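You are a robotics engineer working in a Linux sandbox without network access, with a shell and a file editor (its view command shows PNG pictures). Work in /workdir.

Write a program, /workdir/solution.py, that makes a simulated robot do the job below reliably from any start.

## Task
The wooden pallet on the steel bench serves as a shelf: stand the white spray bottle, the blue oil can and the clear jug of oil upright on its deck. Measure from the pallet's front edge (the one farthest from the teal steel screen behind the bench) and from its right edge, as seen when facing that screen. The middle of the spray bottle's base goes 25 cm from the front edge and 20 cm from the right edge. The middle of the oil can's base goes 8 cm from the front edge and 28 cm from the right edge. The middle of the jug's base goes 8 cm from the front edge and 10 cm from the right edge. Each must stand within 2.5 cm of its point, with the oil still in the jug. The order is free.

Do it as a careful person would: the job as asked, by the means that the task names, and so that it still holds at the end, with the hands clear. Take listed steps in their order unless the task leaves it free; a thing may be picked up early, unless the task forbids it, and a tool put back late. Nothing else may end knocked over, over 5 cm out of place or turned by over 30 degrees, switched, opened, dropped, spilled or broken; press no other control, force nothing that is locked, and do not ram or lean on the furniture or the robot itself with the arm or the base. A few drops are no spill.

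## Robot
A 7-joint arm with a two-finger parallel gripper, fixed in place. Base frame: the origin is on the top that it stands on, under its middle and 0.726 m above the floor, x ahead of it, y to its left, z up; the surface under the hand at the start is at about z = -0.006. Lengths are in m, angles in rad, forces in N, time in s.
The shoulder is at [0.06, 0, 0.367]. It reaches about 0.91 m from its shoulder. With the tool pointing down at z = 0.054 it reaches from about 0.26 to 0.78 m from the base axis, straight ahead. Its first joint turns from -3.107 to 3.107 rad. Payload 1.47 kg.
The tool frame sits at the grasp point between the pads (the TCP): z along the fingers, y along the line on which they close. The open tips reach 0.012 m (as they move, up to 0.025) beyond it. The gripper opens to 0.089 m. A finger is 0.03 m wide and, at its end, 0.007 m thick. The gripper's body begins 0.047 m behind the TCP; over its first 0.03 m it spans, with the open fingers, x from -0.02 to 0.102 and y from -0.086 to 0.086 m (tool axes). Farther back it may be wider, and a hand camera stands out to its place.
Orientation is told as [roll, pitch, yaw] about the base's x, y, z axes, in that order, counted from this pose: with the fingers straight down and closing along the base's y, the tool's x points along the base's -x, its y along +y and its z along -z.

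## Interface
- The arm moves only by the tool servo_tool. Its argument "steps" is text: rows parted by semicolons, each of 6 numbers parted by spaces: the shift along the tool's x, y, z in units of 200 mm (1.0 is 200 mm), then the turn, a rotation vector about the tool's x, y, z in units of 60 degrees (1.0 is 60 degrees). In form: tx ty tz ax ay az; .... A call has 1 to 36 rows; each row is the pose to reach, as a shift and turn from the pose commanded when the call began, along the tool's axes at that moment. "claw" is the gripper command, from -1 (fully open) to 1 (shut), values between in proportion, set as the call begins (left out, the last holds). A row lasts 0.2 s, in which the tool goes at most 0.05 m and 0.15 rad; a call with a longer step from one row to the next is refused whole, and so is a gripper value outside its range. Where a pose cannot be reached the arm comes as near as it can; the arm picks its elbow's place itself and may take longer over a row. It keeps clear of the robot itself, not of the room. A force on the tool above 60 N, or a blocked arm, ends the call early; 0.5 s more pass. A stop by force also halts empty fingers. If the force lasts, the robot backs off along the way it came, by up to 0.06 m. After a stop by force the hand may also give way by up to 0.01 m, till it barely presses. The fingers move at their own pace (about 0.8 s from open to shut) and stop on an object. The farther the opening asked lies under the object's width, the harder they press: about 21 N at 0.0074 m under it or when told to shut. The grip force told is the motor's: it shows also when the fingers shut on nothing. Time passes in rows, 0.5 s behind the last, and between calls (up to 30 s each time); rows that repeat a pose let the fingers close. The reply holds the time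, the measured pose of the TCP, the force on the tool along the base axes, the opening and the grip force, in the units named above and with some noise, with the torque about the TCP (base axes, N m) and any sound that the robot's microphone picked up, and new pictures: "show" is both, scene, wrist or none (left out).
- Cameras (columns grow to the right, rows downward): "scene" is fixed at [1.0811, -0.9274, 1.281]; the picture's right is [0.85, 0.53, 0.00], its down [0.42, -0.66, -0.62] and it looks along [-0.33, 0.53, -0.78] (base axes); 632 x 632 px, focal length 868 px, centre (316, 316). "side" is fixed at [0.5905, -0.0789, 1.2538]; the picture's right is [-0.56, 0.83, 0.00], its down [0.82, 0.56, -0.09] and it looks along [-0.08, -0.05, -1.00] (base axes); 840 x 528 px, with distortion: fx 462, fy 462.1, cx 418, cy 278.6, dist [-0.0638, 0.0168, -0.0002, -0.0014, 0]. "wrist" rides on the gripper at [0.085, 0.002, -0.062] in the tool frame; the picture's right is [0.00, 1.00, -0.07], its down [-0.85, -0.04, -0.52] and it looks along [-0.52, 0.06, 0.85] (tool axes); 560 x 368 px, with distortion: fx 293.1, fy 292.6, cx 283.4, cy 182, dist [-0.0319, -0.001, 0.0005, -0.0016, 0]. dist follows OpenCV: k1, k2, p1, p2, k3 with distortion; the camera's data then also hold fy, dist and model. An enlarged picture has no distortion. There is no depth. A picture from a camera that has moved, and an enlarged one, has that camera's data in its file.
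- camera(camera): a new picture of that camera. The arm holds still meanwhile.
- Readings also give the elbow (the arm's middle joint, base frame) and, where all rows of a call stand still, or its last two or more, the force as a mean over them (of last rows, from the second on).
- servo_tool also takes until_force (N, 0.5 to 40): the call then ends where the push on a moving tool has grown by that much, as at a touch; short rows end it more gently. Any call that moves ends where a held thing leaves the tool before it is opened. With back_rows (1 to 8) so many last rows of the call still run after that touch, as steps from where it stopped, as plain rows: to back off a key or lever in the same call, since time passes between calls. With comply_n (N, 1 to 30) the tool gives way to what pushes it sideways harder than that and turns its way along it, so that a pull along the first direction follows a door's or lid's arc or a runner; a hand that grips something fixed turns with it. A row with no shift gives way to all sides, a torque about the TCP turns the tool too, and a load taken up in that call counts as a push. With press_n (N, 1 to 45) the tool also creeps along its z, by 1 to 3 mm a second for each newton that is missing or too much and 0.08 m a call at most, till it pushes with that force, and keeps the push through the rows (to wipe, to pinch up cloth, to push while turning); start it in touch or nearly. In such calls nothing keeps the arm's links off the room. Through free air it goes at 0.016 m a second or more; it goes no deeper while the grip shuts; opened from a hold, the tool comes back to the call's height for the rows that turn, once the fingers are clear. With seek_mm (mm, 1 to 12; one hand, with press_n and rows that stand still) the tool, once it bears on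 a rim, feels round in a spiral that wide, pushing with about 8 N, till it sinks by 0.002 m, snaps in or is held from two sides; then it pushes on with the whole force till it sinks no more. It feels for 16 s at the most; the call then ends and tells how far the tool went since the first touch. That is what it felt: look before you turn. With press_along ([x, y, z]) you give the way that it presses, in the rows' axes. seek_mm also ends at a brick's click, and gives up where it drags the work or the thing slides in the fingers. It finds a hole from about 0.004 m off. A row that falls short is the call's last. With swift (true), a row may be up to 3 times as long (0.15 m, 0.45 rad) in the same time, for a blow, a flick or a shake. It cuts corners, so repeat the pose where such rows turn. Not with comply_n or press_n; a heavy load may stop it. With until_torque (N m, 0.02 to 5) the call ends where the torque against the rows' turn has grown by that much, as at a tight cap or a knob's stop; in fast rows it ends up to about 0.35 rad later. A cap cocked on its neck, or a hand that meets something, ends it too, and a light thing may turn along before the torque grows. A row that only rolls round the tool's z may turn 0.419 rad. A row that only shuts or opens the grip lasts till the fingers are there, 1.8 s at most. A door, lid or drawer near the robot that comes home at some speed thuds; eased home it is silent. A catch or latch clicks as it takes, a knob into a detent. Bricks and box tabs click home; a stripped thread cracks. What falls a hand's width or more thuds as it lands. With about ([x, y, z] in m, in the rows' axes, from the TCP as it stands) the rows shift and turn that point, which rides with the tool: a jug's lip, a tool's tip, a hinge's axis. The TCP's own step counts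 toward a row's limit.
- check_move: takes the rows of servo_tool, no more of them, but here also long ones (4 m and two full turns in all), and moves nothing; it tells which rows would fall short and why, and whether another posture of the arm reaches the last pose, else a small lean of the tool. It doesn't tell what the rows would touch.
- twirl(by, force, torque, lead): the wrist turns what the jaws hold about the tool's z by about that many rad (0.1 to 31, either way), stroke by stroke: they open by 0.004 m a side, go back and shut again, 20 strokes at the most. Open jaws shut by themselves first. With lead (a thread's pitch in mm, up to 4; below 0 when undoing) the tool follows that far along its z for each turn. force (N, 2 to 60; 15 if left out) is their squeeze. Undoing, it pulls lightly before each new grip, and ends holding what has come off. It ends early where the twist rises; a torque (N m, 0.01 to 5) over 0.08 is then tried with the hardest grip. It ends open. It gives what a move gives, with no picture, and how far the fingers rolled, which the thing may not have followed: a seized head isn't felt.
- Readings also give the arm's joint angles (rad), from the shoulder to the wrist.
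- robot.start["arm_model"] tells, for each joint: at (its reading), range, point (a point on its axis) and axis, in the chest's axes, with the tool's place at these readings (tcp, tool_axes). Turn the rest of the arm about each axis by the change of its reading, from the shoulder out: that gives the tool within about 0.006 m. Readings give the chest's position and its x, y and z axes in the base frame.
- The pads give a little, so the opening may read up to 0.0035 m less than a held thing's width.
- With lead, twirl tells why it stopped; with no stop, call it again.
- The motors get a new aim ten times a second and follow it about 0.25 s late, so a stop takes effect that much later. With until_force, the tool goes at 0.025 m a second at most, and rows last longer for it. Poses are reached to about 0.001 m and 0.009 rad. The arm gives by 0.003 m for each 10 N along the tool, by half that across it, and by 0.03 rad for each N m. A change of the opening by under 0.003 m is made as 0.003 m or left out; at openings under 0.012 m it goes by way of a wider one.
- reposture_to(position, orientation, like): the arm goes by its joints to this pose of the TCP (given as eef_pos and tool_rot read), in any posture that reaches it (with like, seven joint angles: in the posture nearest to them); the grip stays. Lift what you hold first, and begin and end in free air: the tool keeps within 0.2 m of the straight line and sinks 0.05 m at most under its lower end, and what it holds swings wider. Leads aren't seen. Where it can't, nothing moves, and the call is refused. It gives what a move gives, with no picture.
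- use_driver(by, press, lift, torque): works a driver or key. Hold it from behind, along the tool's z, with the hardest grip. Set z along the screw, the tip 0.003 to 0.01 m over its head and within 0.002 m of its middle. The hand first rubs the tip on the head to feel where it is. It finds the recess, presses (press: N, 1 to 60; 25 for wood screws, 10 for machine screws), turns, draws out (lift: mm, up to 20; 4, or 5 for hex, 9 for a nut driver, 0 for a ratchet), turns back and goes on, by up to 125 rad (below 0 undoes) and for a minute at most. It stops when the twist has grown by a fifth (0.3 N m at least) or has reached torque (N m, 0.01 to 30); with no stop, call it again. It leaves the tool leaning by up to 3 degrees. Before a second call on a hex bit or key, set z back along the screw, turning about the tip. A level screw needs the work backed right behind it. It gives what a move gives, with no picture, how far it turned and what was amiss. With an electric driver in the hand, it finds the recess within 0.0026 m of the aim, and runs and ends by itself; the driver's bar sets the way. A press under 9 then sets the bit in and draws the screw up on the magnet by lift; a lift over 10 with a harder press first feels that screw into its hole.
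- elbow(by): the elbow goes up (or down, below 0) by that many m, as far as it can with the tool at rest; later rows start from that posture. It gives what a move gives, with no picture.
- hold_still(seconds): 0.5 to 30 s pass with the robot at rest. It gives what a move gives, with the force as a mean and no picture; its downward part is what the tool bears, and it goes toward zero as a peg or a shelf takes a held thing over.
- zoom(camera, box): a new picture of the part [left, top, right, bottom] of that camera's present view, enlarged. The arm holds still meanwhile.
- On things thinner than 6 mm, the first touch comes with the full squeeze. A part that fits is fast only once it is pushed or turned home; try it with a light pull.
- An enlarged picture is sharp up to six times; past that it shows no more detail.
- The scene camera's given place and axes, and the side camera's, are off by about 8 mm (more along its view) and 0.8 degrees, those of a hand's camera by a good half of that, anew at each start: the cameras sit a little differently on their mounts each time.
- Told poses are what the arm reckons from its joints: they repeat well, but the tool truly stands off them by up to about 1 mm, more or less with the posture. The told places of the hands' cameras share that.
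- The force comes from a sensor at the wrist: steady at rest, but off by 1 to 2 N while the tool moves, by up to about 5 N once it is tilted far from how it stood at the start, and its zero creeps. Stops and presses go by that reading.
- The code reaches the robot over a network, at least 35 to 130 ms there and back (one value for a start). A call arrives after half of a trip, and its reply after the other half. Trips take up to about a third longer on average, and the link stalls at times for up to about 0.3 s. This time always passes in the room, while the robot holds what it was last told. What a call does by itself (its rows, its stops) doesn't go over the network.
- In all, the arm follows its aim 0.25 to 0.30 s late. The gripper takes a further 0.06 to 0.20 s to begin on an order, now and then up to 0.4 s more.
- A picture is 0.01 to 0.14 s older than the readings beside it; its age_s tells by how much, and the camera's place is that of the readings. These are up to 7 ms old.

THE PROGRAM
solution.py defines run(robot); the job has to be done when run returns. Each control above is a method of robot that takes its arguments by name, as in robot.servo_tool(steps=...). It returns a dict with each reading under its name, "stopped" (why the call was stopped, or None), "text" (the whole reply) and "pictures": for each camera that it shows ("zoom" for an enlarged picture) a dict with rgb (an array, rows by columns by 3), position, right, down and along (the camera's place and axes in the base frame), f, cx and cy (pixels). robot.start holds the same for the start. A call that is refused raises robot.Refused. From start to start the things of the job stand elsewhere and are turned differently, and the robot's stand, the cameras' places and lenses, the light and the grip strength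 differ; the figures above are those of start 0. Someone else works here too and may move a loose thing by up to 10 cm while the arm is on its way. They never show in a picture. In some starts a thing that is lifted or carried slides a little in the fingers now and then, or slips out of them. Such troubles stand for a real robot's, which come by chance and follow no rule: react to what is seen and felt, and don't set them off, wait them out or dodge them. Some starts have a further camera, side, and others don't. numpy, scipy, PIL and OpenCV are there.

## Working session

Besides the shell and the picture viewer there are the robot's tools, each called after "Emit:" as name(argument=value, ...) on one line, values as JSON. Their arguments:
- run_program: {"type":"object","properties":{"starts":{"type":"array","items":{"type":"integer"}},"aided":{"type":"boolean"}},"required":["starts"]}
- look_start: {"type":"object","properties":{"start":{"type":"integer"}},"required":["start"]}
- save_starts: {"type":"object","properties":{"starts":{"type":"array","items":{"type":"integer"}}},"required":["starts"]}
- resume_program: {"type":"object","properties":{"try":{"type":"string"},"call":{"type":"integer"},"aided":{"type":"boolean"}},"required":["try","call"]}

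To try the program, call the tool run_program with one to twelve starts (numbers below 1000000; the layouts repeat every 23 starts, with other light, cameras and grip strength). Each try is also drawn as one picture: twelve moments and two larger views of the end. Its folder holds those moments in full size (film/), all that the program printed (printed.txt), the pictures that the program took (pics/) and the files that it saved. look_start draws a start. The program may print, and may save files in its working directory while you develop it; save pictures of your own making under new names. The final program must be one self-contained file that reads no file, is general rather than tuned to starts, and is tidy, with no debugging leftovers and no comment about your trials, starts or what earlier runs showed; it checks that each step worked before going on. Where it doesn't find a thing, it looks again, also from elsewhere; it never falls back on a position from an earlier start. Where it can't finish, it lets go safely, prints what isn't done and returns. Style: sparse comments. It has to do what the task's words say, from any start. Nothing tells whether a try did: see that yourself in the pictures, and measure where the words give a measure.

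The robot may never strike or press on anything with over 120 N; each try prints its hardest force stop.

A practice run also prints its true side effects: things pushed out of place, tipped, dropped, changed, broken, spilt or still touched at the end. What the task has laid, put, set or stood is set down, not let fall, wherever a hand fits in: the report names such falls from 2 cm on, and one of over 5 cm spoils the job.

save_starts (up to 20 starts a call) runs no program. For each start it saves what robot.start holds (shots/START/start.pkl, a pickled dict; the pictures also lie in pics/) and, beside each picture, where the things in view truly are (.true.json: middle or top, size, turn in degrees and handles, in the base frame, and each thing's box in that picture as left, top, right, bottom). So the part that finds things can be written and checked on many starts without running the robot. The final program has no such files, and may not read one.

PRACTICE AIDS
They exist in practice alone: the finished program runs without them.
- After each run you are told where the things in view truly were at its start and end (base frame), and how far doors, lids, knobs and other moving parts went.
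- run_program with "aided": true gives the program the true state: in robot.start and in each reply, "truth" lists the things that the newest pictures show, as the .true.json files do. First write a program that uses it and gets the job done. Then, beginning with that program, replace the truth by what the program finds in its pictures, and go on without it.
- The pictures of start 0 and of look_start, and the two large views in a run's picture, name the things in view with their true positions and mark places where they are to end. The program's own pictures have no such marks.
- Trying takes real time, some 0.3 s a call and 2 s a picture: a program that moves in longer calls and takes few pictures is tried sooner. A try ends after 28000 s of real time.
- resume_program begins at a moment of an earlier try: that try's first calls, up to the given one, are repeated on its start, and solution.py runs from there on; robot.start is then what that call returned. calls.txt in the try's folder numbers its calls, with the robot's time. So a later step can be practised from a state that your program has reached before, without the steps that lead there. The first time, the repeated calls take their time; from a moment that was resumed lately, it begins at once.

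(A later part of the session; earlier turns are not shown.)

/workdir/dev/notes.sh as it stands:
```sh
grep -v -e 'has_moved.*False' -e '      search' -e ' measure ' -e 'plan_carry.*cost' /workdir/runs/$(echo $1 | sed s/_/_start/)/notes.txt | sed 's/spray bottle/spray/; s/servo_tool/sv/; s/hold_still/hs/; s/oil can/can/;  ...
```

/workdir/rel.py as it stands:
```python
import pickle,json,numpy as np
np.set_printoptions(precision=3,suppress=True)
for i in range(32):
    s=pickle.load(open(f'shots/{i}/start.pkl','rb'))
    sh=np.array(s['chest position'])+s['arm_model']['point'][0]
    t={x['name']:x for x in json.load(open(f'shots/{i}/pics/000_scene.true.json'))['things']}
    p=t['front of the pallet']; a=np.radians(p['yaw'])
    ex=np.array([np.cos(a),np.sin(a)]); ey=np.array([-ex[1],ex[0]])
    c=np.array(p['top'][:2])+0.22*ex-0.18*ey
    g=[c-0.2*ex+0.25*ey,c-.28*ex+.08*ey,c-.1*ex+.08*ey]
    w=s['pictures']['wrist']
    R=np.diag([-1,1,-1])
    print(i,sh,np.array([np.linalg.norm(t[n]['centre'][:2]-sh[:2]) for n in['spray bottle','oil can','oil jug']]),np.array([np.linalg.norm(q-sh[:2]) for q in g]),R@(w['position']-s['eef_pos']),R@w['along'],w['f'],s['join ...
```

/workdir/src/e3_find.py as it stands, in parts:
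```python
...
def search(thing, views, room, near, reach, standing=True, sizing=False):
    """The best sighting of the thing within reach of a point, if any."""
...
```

```bash
cd /workdir && cat > dev/tilt.py <<'E'
import re,sys
last=None
for l in open('/workdir/runs/%s/notes.txt'%sys.argv[1].replace('_','_start')):
    if ' plan ' in l or 'RAISED' in l or 'HEARD' in l: print('\n'+' '.join(l.split())[:90],end=' ')
    m=re.search(r'(carry|let_go|touch_down).*servo_tool.* w ([\d.]+) .*, (\d+)\)$',l)
    if m: print('%s%.1f/%s°'%(m[1][0],1e3*float(m[2]),m[3]),end=' ')
E
python3 dev/tilt.py 019_1014
```

```text
53.3 plan spray bottle #10 -> cost 2.74 [0.001 0.003 0.204] [ 0.085 -0.974 -0.208] c32.4/0° c32.4/3° c34.8/9° c34.8/9° c34.8/6° c34.8/5° t34.8/5° l44.8/5° l44.8/3° l44.8/3° l45.2/0° l45.2/0° l45.2/0° l0.0/0° 
134.6 plan spray bottle #15 -> cost 0.39 [0.003 0.003 0.204] [-0.422 -0.906 -0.035] c32.0/0° c32.0/0° c36.0/9° c34.0/9° t33.6/9° l44.8/10° l45.2/10° l45.2/14° l45.2/14° l32.8/11° l32.4/2° l32.4/2° l32.4/2° t32.4/1° l44.8/1° l44.8/0° l44.8/0° l44.8/0° l44.8/0° l0.0/0° 
226.3 plan spray bottle #20 -> cost 0.29 [0.003 0.003 0.205] [-0.422 -0.906 -0.035] c32.0/0° c32.0/0° c36.0/9° c34.0/9° c34.0/7° c34.0/7° t34.0/7° l44.8/6° l45.2/5° l45.2/4° l45.2/0° l45.2/0° l0.0/0° 
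305.9 plan spray bottle #25 -> cost 0.98 [0.003 0.002 0.204] [-0.642 -0.766 -0.035] c32.4/0° c32.4/0° c36.8/14° c35.2/13° t35.2/12° l45.2/13° l45.2/13° l45.2/15° l45.2/15° l34.8/12° l32.8/1° l32.8/0° l32.8/0° t32.8/0° l44.8/0° l44.8/0° l45.2/0° l45.2/0° l45.2/0° l0.0/0° 
399.1 plan spray bottle #30 -> cost 0.40 [0.003 0.002 0.204] [-0.642 -0.766 -0.035] c32.4/0° c32.4/0° c36.8/14° c35.2/13° c35.2/8° c35.2/7° t35.2/7° l45.2/7° l45.2/7° l45.2/7° l45.2/7° l45.2/7° l45.6/8° l45.6/7° l45.6/6° l45.2/1° l0.0/0° 
```

```bash
cd /workdir && ls && ls runs | tail -20 && sh dev/notes.sh 019_1014 | tail -60; cat dev/rel.py
```

```text
__pycache__
build.sh
build_aided.sh
dev
lst.py
mont.py
pics
rel.py
runs
shots
solution.py
src
start0
v
014_start6
014_start713
015_start1000
015_start1001
015_start1002
015_start1003
015_start1004
015_start1005
015_start1006
015_start1007
016_start1003
017_start1003
018_start1008
018_start1009
018_start1010
018_start1011
018_start1012
018_start1014
018_start1015
019_start1014
 379.4 let_go spray hs [0.8745, 0.0853, 0.3187] w 0.0448 g 0.1 F [-1.0, 0.1, 2.3] M [-0.08, 0.28, 0.07] ([0.879, 0.086, 0.256], 0.121, 0)
 380.2 let_go spray sv [0.8742, 0.0883, 0.3187] w 0.0452 g 0.1 F [0.4, -0.5, 1.7] M [-0.05, 0.24, 0.07] ([0.879, 0.086, 0.256], 0.121, 0)
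 381.2 let_go spray hs [0.8741, 0.0885, 0.3187] w 0.0452 g 0.1 F [0.4, -0.6, 1.7] M [-0.05, 0.24, 0.08] ([0.879, 0.086, 0.256], 0.121, 0)
 382.3 let_go spray hs [0.8741, 0.0885, 0.3187] w 0.0452 g 0.0 F [0.3, -0.6, 1.7] M [-0.05, 0.24, 0.08] ([0.879, 0.086, 0.256], 0.121, 0)
 383.4 let_go spray hs [0.8741, 0.0885, 0.3187] w 0.0452 g 0.1 F [0.4, -0.6, 1.6] M [-0.05, 0.23, 0.09] ([0.879, 0.086, 0.256], 0.121, 0)
 384.4 let_go spray hs [0.8741, 0.0885, 0.3187] w 0.0452 g 0.1 F [0.5, -0.5, 1.7] M [-0.06, 0.25, 0.07] ([0.879, 0.086, 0.256], 0.121, 0)
 385.5 let_go spray hs [0.8741, 0.0885, 0.3187] w 0.0452 g 0.0 F [0.4, -0.5, 1.7] M [-0.05, 0.24, 0.07] ([0.879, 0.086, 0.256], 0.121, 0)
 387.2 let_go spray sv [0.8144, 0.0765, 0.3197] w 0.0452 g 0.0 F [0.7, -0.6, 2.0] M [-0.06, 0.29, 0.1] ([0.879, 0.086, 0.256], 0.121, 0)
 388.0 let_go spray sv [0.8146, 0.0766, 0.3255] w 0.0452 g 0.1 F [0.3, -0.8, 1.7] M [-0.04, 0.23, 0.1] ([0.879, 0.086, 0.256], 0.121, 0)
 390.0 let_go spray sv [0.8148, 0.0767, 0.3252] w 0.0 g 20.4 F [0.1, -0.6, 1.8] M [-0.06, 0.27, 0.08] ([0.879, 0.086, 0.256], 0.121, 0)
 399.1 search spray #30 -> at [0.877 0.087 0.122] yaw 139 lean 0 s [1. 1.] q 0.85
 399.1 search spray #30 -> at [0.876 0.087 0.121] yaw 139 lean 0 s [1. 1.] q 0.87
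 399.1 plan spray #30 -> cost 0.40 [0.003 0.002 0.204] [-0.642 -0.766 -0.035]
 414.8 approach spray sv [0.8144, 0.0784, 0.326] w 0.0888 g 0.1 F [0.0, -0.5, 1.9] M [-0.05, 0.28, 0.06] ([0.879, 0.086, 0.256], 0.121, 0)
 417.7 approach spray sv [0.8147, 0.0787, 0.3269] w 0.0452 g 0.1 F [0.0, -0.4, 2.2] M [-0.06, 0.33, 0.06] ([0.879, 0.086, 0.256], 0.121, 0)
 420.7 approach spray sv [0.8732, 0.0873, 0.3265] w 0.0452 g 0.0 F [0.1, -0.5, 1.5] M [-0.04, 0.22, 0.07] ([0.879, 0.086, 0.256], 0.121, 0)
 422.6 carry spray hs [0.8731, 0.0871, 0.3267] w 0.0452 g 0.1 F [0.2, -0.4, 1.5] M [-0.04, 0.23, 0.06] ([0.879, 0.086, 0.256], 0.121, 0)
 423.7 carry spray hs [0.8731, 0.0871, 0.3267] w 0.0452 g 0.0 F [0.1, -0.4, 1.5] M [-0.04, 0.23, 0.06] ([0.879, 0.086, 0.256], 0.121, 0)
 424.8 carry spray hs [0.8731, 0.0871, 0.3267] w 0.0452 g 0.1 F [0.1, -0.4, 1.7] M [-0.05, 0.25, 0.06] ([0.879, 0.086, 0.256], 0.121, 0)
 425.8 carry spray hs [0.8731, 0.0871, 0.3267] w 0.0452 g 0.1 F [0.2, -0.4, 1.6] M [-0.04, 0.23, 0.07] ([0.879, 0.086, 0.256], 0.121, 0)
 426.9 carry spray hs [0.8731, 0.0871, 0.3267] w 0.0452 g 0.1 F [0.2, -0.4, 1.6] M [-0.04, 0.23, 0.07] ([0.879, 0.086, 0.256], 0.121, 0)
 428.4 carry spray sv [0.8731, 0.0868, 0.3267] w 0.0324 g 24.9 F [1.2, -0.9, 1.8] M [0.0, 0.08, 0.05] ([0.879, 0.086, 0.256], 0.121, 0)
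 429.6 carry spray sv [0.875, 0.0851, 0.3559] w 0.0324 g 24.7 F [0.3, -0.5, -6.2] M [-0.04, 0.28, 0.09] ([0.88, 0.085, 0.286], 0.151, 0)
 431.0 carry spray sv [0.875, 0.0846, 0.355] w 0.0368 g 0.0 F [0.1, -0.5, -6.0] M [-0.2, 0.16, 0.09] ([0.864, 0.098, 0.274], 0.13, 14)
 432.6 carry spray sv [0.8751, 0.0847, 0.3547] w 0.0352 g 25.1 F [0.3, -0.5, 0.2] M [-0.22, 0.17, 0.06] ([0.866, 0.098, 0.274], 0.13, 13)
 433.8 carry spray hs [0.8751, 0.0847, 0.3546] w 0.0352 g 24.6 F [0.2, -0.5, 0.3] M [-0.22, 0.19, 0.06] ([0.866, 0.098, 0.274], 0.13, 13)
 434.9 carry spray hs [0.8751, 0.0846, 0.3546] w 0.0352 g 24.1 F [0.2, -0.5, 0.3] M [-0.22, 0.19, 0.06] ([0.866, 0.098, 0.274], 0.13, 13)
 435.9 carry spray hs [0.8751, 0.0847, 0.3546] w 0.0352 g 24.7 F [0.3, -0.6, 0.1] M [-0.21, 0.16, 0.07] ([0.866, 0.098, 0.274], 0.13, 13)
 437.0 carry spray hs [0.8751, 0.0846, 0.3546] w 0.0352 g 24.8 F [0.2, -0.5, 0.2] M [-0.22, 0.17, 0.06] ([0.866, 0.098, 0.274], 0.13, 13)
 438.1 carry spray hs [0.8751, 0.0847, 0.3546] w 0.0352 g 25.2 F [0.3, -0.6, 0.2] M [-0.22, 0.18, 0.08] ([0.866, 0.098, 0.274], 0.13, 13)
 439.6 carry spray sv [0.8752, 0.0847, 0.3552] w 0.0352 g 25.3 F [0.3, -0.3, 0.2] M [-0.08, 0.19, 0.03] ([0.868, 0.086, 0.274], 0.132, 8)
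 440.6 carry spray hs [0.8751, 0.0846, 0.3548] w 0.0352 g 24.9 F [0.3, -0.3, -0.1] M [-0.07, 0.16, 0.04] ([0.868, 0.086, 0.273], 0.131, 8)
 441.7 carry spray hs [0.8751, 0.0846, 0.3548] w 0.0352 g 24.7 F [0.4, -0.3, 0.0] M [-0.07, 0.16, 0.03] ([0.868, 0.086, 0.273], 0.131, 8)
 442.7 carry spray hs [0.8751, 0.0846, 0.3548] w 0.0352 g 25.0 F [0.4, -0.2, 0.0] M [-0.08, 0.17, 0.02] ([0.868, 0.086, 0.273], 0.131, 8)
 443.8 carry spray hs [0.8751, 0.0846, 0.3548] w 0.0352 g 24.9 F [0.4, -0.2, -0.1] M [-0.07, 0.15, 0.02] ([0.868, 0.086, 0.273], 0.131, 8)
 444.6 carry spray sv [0.875, 0.0851, 0.3542] w 0.0352 g 24.7 F [0.7, -0.8, 0.2] M [-0.03, 0.2, 0.12] ([0.868, 0.083, 0.273], 0.131, 7)
 445.6 touch_down hs [0.875, 0.085, 0.3544] w 0.0352 g 24.6 F [0.7, -0.8, 0.1] M [-0.03, 0.18, 0.12] ([0.868, 0.083, 0.273], 0.131, 7)
 447.6 STOPPED stopped in row 7: the force on the tool changed by as much as was asked; the commanded pos
 447.6 touch_down sv [0.8744, 0.0855, 0.3408] w 0.0352 g 24.6 F [0.4, 0.0, 2.4] M [-0.02, 0.17, 0.07] ([0.868, 0.084, 0.259], 0.118, 7)
 448.6 touch_down hs [0.8744, 0.0856, 0.3408] w 0.0352 g 25.2 F [0.3, 0.2, 2.5] M [-0.01, 0.19, 0.07] ([0.868, 0.084, 0.259], 0.118, 7)
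 450.1 let_go spray sv [0.8741, 0.0856, 0.3408] w 0.0452 g 0.1 F [-0.3, 0.0, 1.5] M [-0.09, 0.3, 0.04] ([0.867, 0.081, 0.259], 0.118, 7)
 451.7 let_go spray sv [0.8743, 0.0853, 0.3197] w 0.0452 g 0.0 F [-0.5, 0.1, 2.9] M [-0.07, 0.3, 0.07] ([0.867, 0.084, 0.259], 0.118, 7)
 452.8 let_go spray hs [0.8743, 0.0852, 0.3195] w 0.0452 g 0.0 F [-0.4, 0.1, 2.8] M [-0.07, 0.32, 0.06] ([0.867, 0.084, 0.259], 0.118, 7)
 453.6 let_go spray sv [0.874, 0.0891, 0.3193] w 0.0452 g 0.0 F [-0.4, 0.2, 2.5] M [-0.07, 0.34, 0.06] ([0.867, 0.086, 0.258], 0.118, 7)
 454.6 let_go spray hs [0.8739, 0.0894, 0.3193] w 0.0452 g 0.1 F [-0.3, 0.1, 2.5] M [-0.07, 0.36, 0.09] ([0.867, 0.087, 0.258], 0.118, 7)
 455.4 let_go spray sv [0.8733, 0.0926, 0.3196] w 0.0452 g 0.2 F [-0.2, -0.3, 2.2] M [-0.06, 0.27, 0.08] ([0.866, 0.089, 0.258], 0.119, 7)
 456.4 let_go spray hs [0.8734, 0.0926, 0.3196] w 0.0452 g 0.1 F [-0.2, -0.4, 2.5] M [-0.07, 0.27, 0.09] ([0.866, 0.089, 0.258], 0.119, 7)
 457.2 let_go spray sv [0.8728, 0.0977, 0.3194] w 0.0452 g 0.0 F [-0.7, -0.1, 2.1] M [-0.05, 0.26, 0.06] ([0.866, 0.092, 0.258], 0.119, 7)
 458.3 let_go spray hs [0.8729, 0.0973, 0.3194] w 0.0452 g 0.0 F [-0.6, -0.1, 1.9] M [-0.06, 0.26, 0.05] ([0.866, 0.091, 0.258], 0.119, 7)
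 459.2 let_go spray sv [0.8725, 0.1005, 0.3196] w 0.0456 g 0.1 F [-0.4, -0.4, 2.1] M [-0.06, 0.28, 0.04] ([0.866, 0.093, 0.258], 0.119, 8)
 460.3 let_go spray hs [0.8724, 0.1008, 0.3196] w 0.0456 g 0.0 F [-0.3, -0.3, 2.1] M [-0.05, 0.28, 0.03] ([0.866, 0.094, 0.258], 0.119, 8)
 461.1 let_go spray sv [0.8718, 0.1049, 0.3192] w 0.0456 g 0.0 F [-0.3, -0.7, 1.9] M [-0.03, 0.3, 0.15] ([0.863, 0.093, 0.258], 0.12, 7)
 462.1 let_go spray hs [0.8717, 0.105, 0.3193] w 0.0452 g 0.0 F [-0.2, -0.6, 1.4] M [-0.02, 0.31, 0.12] ([0.863, 0.093, 0.258], 0.12, 7)
 463.2 let_go spray hs [0.8718, 0.1049, 0.3193] w 0.0452 g 0.1 F [-0.3, -0.6, 1.3] M [-0.02, 0.31, 0.11] ([0.863, 0.093, 0.258], 0.12, 7)
 464.3 let_go spray hs [0.8718, 0.1049, 0.3193] w 0.0452 g 0.0 F [-0.2, -0.6, 1.3] M [-0.01, 0.32, 0.12] ([0.863, 0.093, 0.258], 0.12, 7)
 465.3 let_go spray hs [0.8718, 0.1049, 0.3193] w 0.0452 g 0.0 F [-0.3, -0.6, 1.3] M [-0.01, 0.32, 0.12] ([0.863, 0.093, 0.258], 0.12, 7)
 466.4 let_go spray hs [0.8718, 0.1049, 0.3193] w 0.0452 g 0.0 F [-0.1, -0.6, 1.3] M [-0.01, 0.32, 0.12] ([0.863, 0.093, 0.258], 0.12, 7)
 468.2 let_go spray sv [0.8127, 0.0955, 0.3194] w 0.0456 g 0.4 F [1.5, -1.2, 2.1] M [-0.04, 0.33, 0.09] ([0.837, 0.089, 0.26], 0.119, 6)
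 469.1 let_go spray sv [0.8125, 0.0969, 0.3258] w 0.0452 g 0.0 F [-0.7, -0.3, 2.1] M [-0.06, 0.27, 0.04] ([0.854, 0.083, 0.257], 0.121, 1)
 470.9 let_go spray sv [0.8124, 0.0961, 0.3261] w 0.0 g 20.6 F [0.7, -0.5, 2.0] M [-0.05, 0.29, 0.08] ([0.851, 0.082, 0.256], 0.121, 0)

# ---- practice only: exercise the release with a bottle that hangs askew (made by rolling/loosening my own hand)
def work(self):
    views = self.find_pallet(); arm = self.arm; t = self.things[0]
    for thing in self.things: self.sight(thing, views, arm.chain.shoulder, 1.2)
    move, gw, st = arm.move, arm.give_way, self.straighten
    for n in range(5):
        self.measure(t); pick = self.plan(t); done = []
        if not pick: break
        def mv(path, **k):
            r = move(path, **k)
            if STACK[-1].startswith('carry') and not k and not done:
                done.append(1); arm.set_opening(0.037); arm.set_opening(0); arm.arrived = True
            return r
        arm.move = mv
        first = [n % 2]
        def st2(*a):
            if n % 2 and STACK[-1].startswith('carry'): return
            st(*a)
        def gw2():
            if first[0]: first[0] = 0
            else: gw()
        self.straighten, arm.give_way = st2, gw2
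        self.handle(t, pick)
Job.work = work
```

```bash
cd /workdir && wc -l src/*.py && cat src/f_arm.py src/g_job.py
```

```text
  100 src/a_geometry.py
  200 src/b_things.py
  350 src/c_plan.py
  128 src/d_views.py
   65 src/e1_calibrate.py
   59 src/e2_pallet.py
  186 src/e3_find.py
  113 src/f_arm.py
  280 src/g_job.py
 1481 total


# ---------------------------------------------------------------- moving the arm

LONGEST_LEG = (0.9, 0.9, 1.2, 1.0, 1.6, 1.2, 3.2)


class Setback(Exception):
    """A step didn't go as planned."""


class Arm:
    def __init__(self, robot):
        self.robot = robot
        self.chain = Chain(robot.start)
        self.note(robot.start)
        self.tare = self.force

    def note(self, reply, aim=None):
        rotation = Rotation.from_euler("xyz", reply["tool_rot"]).as_matrix() @ POINTING_DOWN
        self.tool = make_pose(rotation, reply["eef_pos"])
        self.angles = np.array(reply["joint angles"])
        self.opening, self.grip = reply["gripper_width"], reply["gripper_force"]
        self.force = np.array(reply.get("mean force", reply["contact_force"]))
        self.twist = self.tool[:3, 2] @ reply["moment"]
        self.stopped = reply["stopped"]
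        self.arrived = (aim is not None and not self.stopped
                        and np.linalg.norm(origin(aim) - origin(self.tool)) < 0.008
                        and np.linalg.norm(turn_between(aim, self.tool)) < 0.05)
        self.aim = aim if self.arrived else self.tool

    def move(self, path, **options):
        """Go through the poses, one to a row; tells whether the last was reached."""
        for first in range(0, len(path), 36):
            rows = np.linalg.inv(self.aim) @ np.array(path[first:first + 36])
            rows = np.c_[origin(rows) / 0.2, turn_between(np.eye(4), rows) / (np.pi / 3)]
            steps = "; ".join(" ".join(f"{value:.5f}" for value in row) for row in rows)
            self.note(self.robot.servo_tool(steps=steps, **options), path[first + len(rows) - 1])
            if not self.arrived:
                break
        return self.arrived

    def set_opening(self, opening):
        self.move([self.aim] * 3, claw=float(np.clip(1 - 2 * opening / FULL_OPENING, -1, 1)))

    def weigh(self, tare=False):
        self.note(self.robot.hold_still(seconds=0.5), self.aim)
        if tare:
            self.tare = self.force
        return -self.force[2]

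    def mean_twist(self):
        """The torque about the fingers' direction."""
        twists = []
        for _ in range(4):
            self.weigh()
            twists.append(self.twist)
        return np.mean(twists)

    def give_way(self):
        """Step aside till nothing leans on the open jaws any more."""
        across = unit(self.aim[:3, 1] * [1, 1, 0])
        for _ in range(14):
            self.weigh()
            push = (self.force - self.tare) @ across
            if abs(push) < 0.55:
                break
            self.move([shift(0.004 * np.sign(push) * across) @ self.aim])

    def repose(self, angles):
        pose = self.chain.tool_pose(angles[None])[0]
        orientation = Rotation.from_matrix(pose[:3, :3] @ POINTING_DOWN).as_euler("xyz")
        try:
            self.note(self.robot.reposture_to(position=origin(pose).tolist(), orientation=orientation.tolist(),
                                              like=angles.tolist()), pose)
        except self.robot.Refused:
            return False
        if not self.arrived:
            raise Setback(f"the arm didn't get to its posture ({self.stopped})")
        return True

    def travel(self, room, posture):
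        """Go to a posture by the joints, by way of higher ones where the straight way isn't clear."""
        def higher(angles):
            tool = self.chain.tool_pose(angles[None])
            lift = 0.2 * UP + (self.chain.shoulder - origin(tool[0])) * [0.1, 0.1, 0]
            return [self.chain.solve(shift(lift) @ tool, angles[None])[0][0],
                    np.array([self.chain.bearing(origin(tool[0])), -0.1, 0, 1.6, 0, 1.0, 0])]

        def least_gap(way):
            between = np.vstack([np.linspace(a, b, 16)[1:] for a, b in zip(way, way[1:])])
            return min(room.arm_gap(between, self.opening).min(), enough)

        for fewest_stops in (0, 3):
            here = self.angles
            enough = min(0.03, room.arm_gap(np.array([here, posture]), self.opening).min() - 0.004)
            stops = higher(here) + higher(posture)[::-1]
            ways = [[here, *via, posture] for count in range(fewest_stops, 5) for via in combinations(stops, count)]
            way = max(ways, key=least_gap)
            if least_gap(way) < min(LEAST_GAP, enough):
                return False
            legs = [angles for a, b in zip(way, way[1:])
                    for angles in np.linspace(a, b, 2 + int(np.max(np.abs(b - a) / LONGEST_LEG)))[1:]]
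            if all(self.repose(angles) for angles in legs):
                return True
        return False

    def rise(self, room):
        """Take the empty hand up to the height of travel, drawing it in where the arm is too short."""
        inward = unit((self.chain.shoulder - origin(self.aim)) * [1, 1, 0])
        ends = raised(shift(np.outer([0, 0.03, 0.06, 0.1, 0.16, -0.05], inward)) @ self.aim)
        _, gap = room.follow(np.tile(self.angles, (len(ends), 1)), line(self.aim, ends), self.opening)
        self.move(line(self.aim, ends[np.argmax(np.minimum(gap, 0.02))]))


# ---------------------------------------------------------------- the job

SURVEY_POSTURE = np.array([0, -0.35, 0, 1.8, 0, 1.1, 0])
SURVEY_BEARINGS = ((-1.4, -0.7, 0.0, 0.7, 1.4), (-2.4, -1.75, -1.05, -0.35, 0.35, 1.05, 1.75))
GOOD_ENOUGH = (0.012, 0.012, 0.015, 0.018, 0.018, 0.018, 0.022)  # by the number of tries made
MOST_TRIES = len(GOOD_ENOUGH) - 1


class Job:
    def __init__(self, robot):
        self.robot = robot
        self.arm = Arm(robot)
        self.camera = Camera(robot, self.arm)
        self.things = [SprayBottle(), OilCan(), Jug()]
        self.pallet = None
        self.failed_grasps, self.unchecked, self.last = [], [], None

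    def room(self, task=None):
        return Room(self.arm.chain, self.pallet, self.things, task)

    def survey(self, bearings):
        return [self.camera.view() for bearing in sorted(bearings, reverse=bool(self.arm.tool[1, 3] > 0))
                if self.arm.travel(self.room(), SURVEY_POSTURE + bearing * np.eye(7)[0])]

    def look_at(self, point, size, side, roll=0, nearest=0.25):
        """A view of the point from above, leaning to the side and rolled by about these degrees, if there is one."""
        chain, room = self.arm.chain, self.room()
        distances = nearest + np.array([0, 0.05, 0.1, 0.17, 0.25])
        distance, back, lean = np.array(list(product(distances, range(-40, 61, 12), (1, 0.6)))).T
        poses = (upright(point, chain.bearing(point)) @ turn(np.outer(np.radians(side) * lean, [1, 0, 0]))
                 @ turn(np.outer(np.radians(back), [0, -1, 0])) @ turn(np.radians(roll - 90) * UP)
                 @ shift(np.outer(distance, UP)) @ turn([np.pi, 0, 0]) @ np.linalg.inv(self.camera.mount))
        costs = 5 * distance + np.abs(back - 8) / 60 - 2 * lean
        high = poses[:, 2, 3] > TRAVEL_HEIGHT - 0.06
        index, angles = chain.postures(poses[high])
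        if len(index):
            costs = costs[high][index] + chain.strain(angles) + crowding(room.arm_gap(angles, self.arm.opening))
            for k in np.argsort(costs)[:np.isfinite(costs).sum():20][:4]:
                if self.arm.travel(room, angles[k]):
                    return [self.camera.view(size / distance[high][index[k]])]
        return []

    def find_pallet(self):
        """Find the pallet and true up the camera; gives the wide views taken for it."""
        camera, wide = self.camera, []
        for bearings in SURVEY_BEARINGS:
            wide += self.survey(bearings)
            self.pallet, quality = spot_pallet(wide)
            corner = origin(self.pallet @ shift([-0.1, 0.1, 0]))
            sides = (20, 0, -20) if quality > 0.25 else ()
            close = [view for side in sides for view in self.look_at(corner, 0.2, side, roll=2.5 * side)]
            if len(close) > 1:
                camera.adjust(wide + close, mount_correction(wide + close), camera.cast)
                self.pallet, quality = fit_pallet(close, self.pallet)
                if quality > 0.9:
                    camera.adjust(wide, camera.correction, colour_cast(wide + close, self.pallet))
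                    return wide
            self.pallet = None
        raise Setback("the pallet wasn't found")

    def sweep(self):
        """Wide views of the bench before the pallet, and of the deck's front."""
        points = transform(self.pallet, np.array([(x, -0.12, -0.05) for x in (0.25, 0.0, -0.25, -0.5)]))
        return [view for point in points for view in self.look_at(point, 1.0, 0, nearest=0.45)]

    def sight(self, thing, views, near, reach, sizing=False):
        sighting = views and search_any_way_up(thing, views, self.room(thing), near, reach, sizing)
        if sighting:
            thing.pose, thing.scale = sighting.pose, sighting.scale
        return bool(sighting)

    def measure_at(self, thing, point):
        """Measure the thing in two close views, which are taken anew till they are aimed at it."""
        for _ in range(3):
            size = 0.17 if thing.fallen() else 0.14
            views = self.look_at(point, size, 20) + self.look_at(point, size, -20)
            if not self.sight(thing, views, point, 0.25, sizing=True):
                return False
            if np.linalg.norm(thing.point(thing.middle) - point) < 0.05:
                break
            point = thing.point(thing.middle)
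        return True

    def measure(self, thing):
        """Look for the thing where it was last, then round about there, then everywhere."""
        def found_in(views, near, reach):
            return self.sight(thing, views, near, reach) and self.measure_at(thing, thing.point(thing.middle))

        def found_nearby(point):
            return self.measure_at(thing, point) or found_in(
                [view for side in (-12, 12) for view in self.look_at(point, 1.0, side, 3 * side, 0.45)], point, 0.5)

        everywhere = (self.arm.chain.shoulder, 1.2)
        thing.measured = (thing.pose is not None and found_nearby(thing.point(thing.middle))
                          or found_in(self.sweep(), *everywhere)
                          or found_in(self.survey(SURVEY_BEARINGS[thing.tries % 2]), *everywhere))
        if not thing.measured:
            thing.pose = None
            thing.tries += 3
            raise Setback(f"the {thing.name} wasn't found")

    def watch(self, task=None):
        """Make sure that the thing, or else all that is in view, still stands where it was measured."""
        view = self.camera.view()
        for thing in [task] if task else self.things:
            if thing.pose is not None and has_moved(thing, view, self.room(thing), must_show=thing is task):
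                thing.measured = False
                raise Setback(f"the {thing.name} isn't where it was")

    def approach(self, thing, pick):
        """Bring the open jaws round the thing and plan the carry from there, or else draw back."""
        arm, grasp = self.arm, pick.grasp
        if not arm.travel(self.room(), pick.posture):
            raise Setback("there is no clear way to it")
        self.watch()
        before = thing.pose @ shift(grasp.back_off) @ grasp.pose
        if not arm.move(line(arm.aim, before)):
            raise Setback("the hand didn't get near it")
        self.watch(thing)
        arm.set_opening(grasp.opening)
        try:
            if not arm.move(line(arm.aim, thing.pose @ grasp.pose, step=0.01), until_force=7):
                raise Setback("the hand met something")
            self.watch(thing)
            carry = plan_carry(self.room(thing), thing, arm.angles[None], [grasp], np.zeros(1))
            if not carry:
                raise Setback("it can't be carried from this posture")
            return carry
        except Setback:
            arm.move(line(arm.aim, before, step=0.012))
            raise

    def carry(self, thing, grasp, carry):
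        """Grip the thing and set it down at the carry's end or, if the way is barred, where it was."""
        arm = self.arm
        untwisted = grasp.swing and arm.mean_twist()
        start, empty = arm.aim, arm.weigh(tare=True)
        arm.set_opening(0)
        width = arm.opening
        if not grasp.widths[0] < width < grasp.widths[1]:
            raise Setback(f"the jaws shut to {width:.3f} m")
        path = paced([start, *carry.across])
        arrived = arm.move(path, until_force=25) if thing.fallen() else arm.move(path)
        loaded = arm.weigh(tare=True)
        if (arm.opening < grasp.widths[0] or arm.grip < 5) and (not arrived or loaded < empty + 1.5):
            raise Setback("it left the hand")
        if not arrived:
            stop = np.argmin(np.linalg.norm(np.array(path) - arm.tool, axis=(1, 2)))
            arm.move(paced([arm.aim, *path[:max(stop, 1)][::-1]], step=0.015), until_force=12)
            self.touch_down(start)
            raise Setback("the way was barred")
        if grasp.swing and arm.opening > width + 0.001:
            self.straighten(grasp, untwisted)
        self.touch_down(carry.down)

    def straighten(self, grasp, untwisted):
        """Roll the hand till the thing hangs straight down from it."""
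        arm = self.arm
        for _ in range(2):
            roll = turn(np.clip((arm.mean_twist() - untwisted) / grasp.swing, -0.15, 0.15) * UP)
            arm.move(line(arm.aim, arm.aim @ roll, step_angle=0.04))
            grasp.pose = grasp.pose @ roll

    def touch_down(self, pose):
        """Lower the hand to the pose's height, and past it, till something bears the held thing."""
        arm = self.arm
        loaded = arm.weigh(tare=True)
        lowest = shift((pose[2, 3] - arm.aim[2, 3] - 0.02) * UP) @ arm.aim
        for _ in range(4):
            height = arm.tool[2, 3]
            arm.move(line(arm.aim, lowest, step=0.005), until_force=8)
            if arm.weigh() < loaded - 1 or height - arm.tool[2, 3] < 0.003:
                break

    def open_jaws(self, thing, grasp):
        """Free the jaws of the thing; gives the pose to which they can draw off."""
        arm, slid = self.arm, 0.0
        held = arm.tool @ np.linalg.inv(grasp.pose)
        if lean_of(held) < 3 * FALLEN_LEAN:
            thing.pose = upright([*origin(held)[:2], self.room().ground(origin(held)[None])[0]], yaw_of(held))
            slid = np.clip(held[2, 3] - thing.pose[2, 3], 0, 0.025)
        arm.set_opening(grasp.opening)
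        if grasp.sink:
            arm.move(line(arm.aim, shift(-(slid + grasp.sink) * held[:3, 2]) @ arm.aim, step=0.005), until_force=15)
            arm.give_way()
        return shift(held[:3, :3] @ grasp.back_off) @ arm.aim

    def let_go(self, thing, grasp):
        """Draw the jaws off the thing. If it leans on them and comes along, straighten it and set it down anew."""
        arm = self.arm
        for tries_left in range(4, -1, -1):
            clear = self.open_jaws(thing, grasp)
            untwisted, rest = grasp.swing and arm.mean_twist(), arm.aim
            arm.move(line(rest, clear, step=0.01))
            if not (grasp.swing and tries_left):
                break
            clear, rest = shift(grasp.sink * UP) @ np.array([clear, rest])
            arm.move(line(arm.aim, clear))
            arm.set_opening(0)
            if arm.opening < grasp.widths[0] / 2:
                break
            arm.move(line(arm.aim, rest, step=0.008) + line(rest, shift(0.025 * UP) @ rest, step=0.008))
            self.straighten(grasp, untwisted)
            self.touch_down(rest)

    def plan(self, thing):
        grasps = thing.grasps()
        for grasp, failed in product(grasps, self.failed_grasps):
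            grasp.cost += 0.7 * np.allclose(grasp.pose, failed.pose, atol=0.02)
        return plan_pick(self.room(thing), thing, grasps)

    def handle(self, thing, pick):
        thing.tries += 1
        thing.measured, self.last = False, thing
        self.unchecked = [other for other in self.things if other is not thing]
        try:
            carry = self.approach(thing, pick)
            try:
                self.carry(thing, pick.grasp, carry)
            finally:
                self.let_go(thing, pick.grasp)
        except Setback as setback:
            print(f"{thing.name}: {setback}")
            self.failed_grasps.append(pick.grasp)
            self.doubt()
        finally:
            self.arm.rise(self.room())
            self.arm.set_opening(FULL_OPENING)

    def doubt(self):
        """Have the things measured again that the arm has worked beside."""
        while self.unchecked:
            self.unchecked.pop().measured = False

    def in_place(self, thing):
        return thing.measured and thing.miss(self.pallet) < GOOD_ENOUGH[min(thing.tries, MOST_TRIES)]

    def step(self):
        """Measure what is in doubt and move one thing; tells whether there may be more to do."""
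        for thing in sorted(self.things, key=lambda thing: thing is not self.last):
            if not thing.measured and (thing.pose is not None or thing.tries < MOST_TRIES):
                self.measure(thing)
        for thing in self.things:
            pick = thing.measured and not self.in_place(thing) and thing.tries < MOST_TRIES and self.plan(thing)
            if pick:
                self.handle(thing, pick)
                return True
        more = bool(self.unchecked)
        self.doubt()
        return more

    def work(self):
        views = self.find_pallet()
        for thing in self.things:
            self.sight(thing, views, self.arm.chain.shoulder, 1.2)
        for _ in range(30):
            try:
                if not self.step():
                    break
            except (Setback, self.robot.Refused) as setback:
                print(setback)
                self.arm.rise(self.room())

    def report(self):
        for thing in self.things:
            if self.in_place(thing):
                print(f"The {thing.name} stands {1000 * thing.miss(self.pallet):.0f} mm from its point.")
            else:
                print(f"Not done: the {thing.name} " + ("wasn't found." if thing.pose is None else "isn't on its point."))


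def run(robot):
    job = Job(robot)
    try:
        job.work()
    except (Setback, robot.Refused) as setback:
        print(setback)
    job.report()
```

```bash
cd /workdir && ls runs/019_start1014 runs/019_start1014/film; tail -8 runs/019_start1014/calls.txt | cut -c1-400; tail -5 runs/019_start1014/notes.txt | cut -c1-300; cat runs/019_start1014/printed.txt | tail; cat dev/notes.sh dev/trace.py
```

```text
runs/019_start1014:
calls.txt
film
film.png
notes.txt
pics
printed.txt
solution.py
trace.pkl

runs/019_start1014/film:
00_0s.png
01_26s.png
02_69s.png
03_94s.png
04_119s.png
05_142s.png
06_177s.png
07_208s.png
08_263s.png
09_331s.png
10_387s.png
11_475s.png
304 464.3 s hold_still
305 465.3 s hold_still
306 466.4 s hold_still
307 468.2 s servo_tool
308 469.1 s servo_tool
309 470.9 s servo_tool
310 472.3 s servo_tool
311 474.7 s servo_tool
 465.3    let_go spray bottle hold_still [0.8718, 0.1049, 0.3193] w 0.0452 g 0.0 F [-0.3, -0.6, 1.3] M [-0.01, 0.32, 0.12] ([0.863, 0.093, 0.258], 0.12, 7)
 466.4    let_go spray bottle hold_still [0.8718, 0.1049, 0.3193] w 0.0452 g 0.0 F [-0.1, -0.6, 1.3] M [-0.01, 0.32, 0.12] ([0.863, 0.093, 0.258], 0.12, 7)
 468.2    let_go spray bottle servo_tool [0.8127, 0.0955, 0.3194] w 0.0456 g 0.4 F [1.5, -1.2, 2.1] M [-0.04, 0.33, 0.09] ([0.837, 0.089, 0.26], 0.119, 6)
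 469.1    let_go spray bottle servo_tool [0.8125, 0.0969, 0.3258] w 0.0452 g 0.0 F [-0.7, -0.3, 2.1] M [-0.06, 0.27, 0.04] ([0.854, 0.083, 0.257], 0.121, 1)
 470.9    let_go spray bottle servo_tool [0.8124, 0.0961, 0.3261] w 0.0 g 20.6 F [0.7, -0.5, 2.0] M [-0.05, 0.29, 0.08] ([0.851, 0.082, 0.256], 0.121, 0)
Not done: the spray bottle isn't on its point.
Not done: the oil can isn't on its point.
Not done: the jug isn't on its point.
grep -v -e 'has_moved.*False' -e '      search' -e ' measure ' -e 'plan_carry.*cost' /workdir/runs/$(echo $1 | sed s/_/_start/)/notes.txt | sed 's/spray bottle/spray/; s/servo_tool/sv/; s/hold_still/hs/; s/oil can/can/; s/  */ /g' | cut -c1-170


# ---- development tracing only
import pickle, time, traceback
np.set_printoptions(precision=3, suppress=True, linewidth=170)
LOG = []; NOTES = open('notes.txt', 'w'); STACK = []; NOW = [0]
def note(*a): print('%6.1f' % NOW[0], ' ' * len(STACK), *a, file=NOTES, flush=True)
def brief(x):
    if isinstance(x, Thing): return x.name
    if isinstance(x, Sighting): return 'at %s yaw %.0f lean %.0f s %s q %.2f' % (origin(x.pose), np.degrees(yaw_of(x.pose)), np.degrees(lean_of(x.pose)), x.scale[:2].round(2), x.quality)
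    if isinstance(x, Pick): return 'cost %.2f %s %s' % (x.cost, origin(x.grasp.pose), x.grasp.pose[:3, 2])
    if isinstance(x, Carry): return 'cost %.2f' % x.cost
    if isinstance(x, tuple) and len(x) == 2 and getattr(x[0], 'shape', 0) == (4, 4): return '%s yaw %.1f q %.2f' % (origin(x[0]), np.degrees(yaw_of(x[0])), x[1])
    if isinstance(x, (bool, np.bool_, type(None))): return str(x)
    return ''
def traced(name, f, show=True):
    def g(*a, **k):
        tag = ' '.join([name] + [x.name for x in a if isinstance(x, Thing)]); STACK.append(tag)
        try: r = f(*a, **k)
        except Exception as e: STACK.pop(); note(tag, 'RAISED', repr(e)); raise
        STACK.pop()
        if show: note(tag, '#%d' % len(LOG), '->', brief(r))
        return r
    return g
for n in ('search', 'has_moved', 'spot_pallet', 'fit_pallet', 'plan_carry'): globals()[n] = traced(n, globals()[n])
for n in ('survey', 'find_pallet', 'sweep', 'measure', 'watch', 'approach', 'carry', 'touch_down', 'let_go', 'plan', 'handle'): setattr(Job, n, traced(n, getattr(Job, n), n in ('plan', 'measure', 'sweep', 'survey')))
class Spy:
    def __init__(s, r):
        s.r = r; s.start = dict(r.start); s.Refused = r.Refused; s.known = {}
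        if s.start.get('time', 1) > 0:
            s.start.update(r.hold_still(seconds=.5)); s.start['pictures'] = r.camera(camera='wrist')['pictures']
    def __getattr__(s, n):
        def f(**k):
            try: o = getattr(s.r, n)(**k)
            except s.Refused as e: note('REFUSED', n, e); raise
            NOW[0] = o.get('time', NOW[0]); s.known.update({t['name']: t for t in o.get('truth', [])})
            if o['stopped']: note('STOPPED', o['stopped'][:90])
            if 'heard' in o: note('HEARD', o['heard'])
            if 'eef_pos' in o and any(t.startswith(('carry', 'let_go', 'approach')) for t in STACK) and n != 'reposture_to':
                note(STACK[-1], n, o['eef_pos'], 'w', o['gripper_width'], 'g', o['gripper_force'], 'F', o['contact_force'], 'M', o['moment'], *[(t['centre'], t['foot_top_z'][0], t['tilt']) for t in o.get('truth', []) if t['name'].endswith(JOB[0].last.name)])
            for p in o['pictures'].values():
                a = JOB[0].arm; p = dict(p); p['rgb'] = cv2.imencode('.png', p['rgb'])[1]
                LOG.append(dict(tag='/'.join(STACK), cam='wrist', pic=p, tool=a.tool, q=a.angles, w=a.opening, truth=list(s.known.values()), things=[(t.pose, t.scale) for t in JOB[0].things]))
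            return o
        return f
JOB = []; _init = Job.__init__; _run = run
def _i(s, r): JOB.append(s); _init(s, r)
Job.__init__ = _i
def run(robot):
    try: _run(Spy(robot))
    finally:
        j = JOB[0]
        pickle.dump(dict(log=LOG, cal=(j.camera.correction, j.camera.cast, j.pallet), things=[(t.pose, t.scale) for t in j.things], start={k: v for k, v in robot.start.items() if k != 'pictures'}), open('trace.pkl', 'wb'))
```

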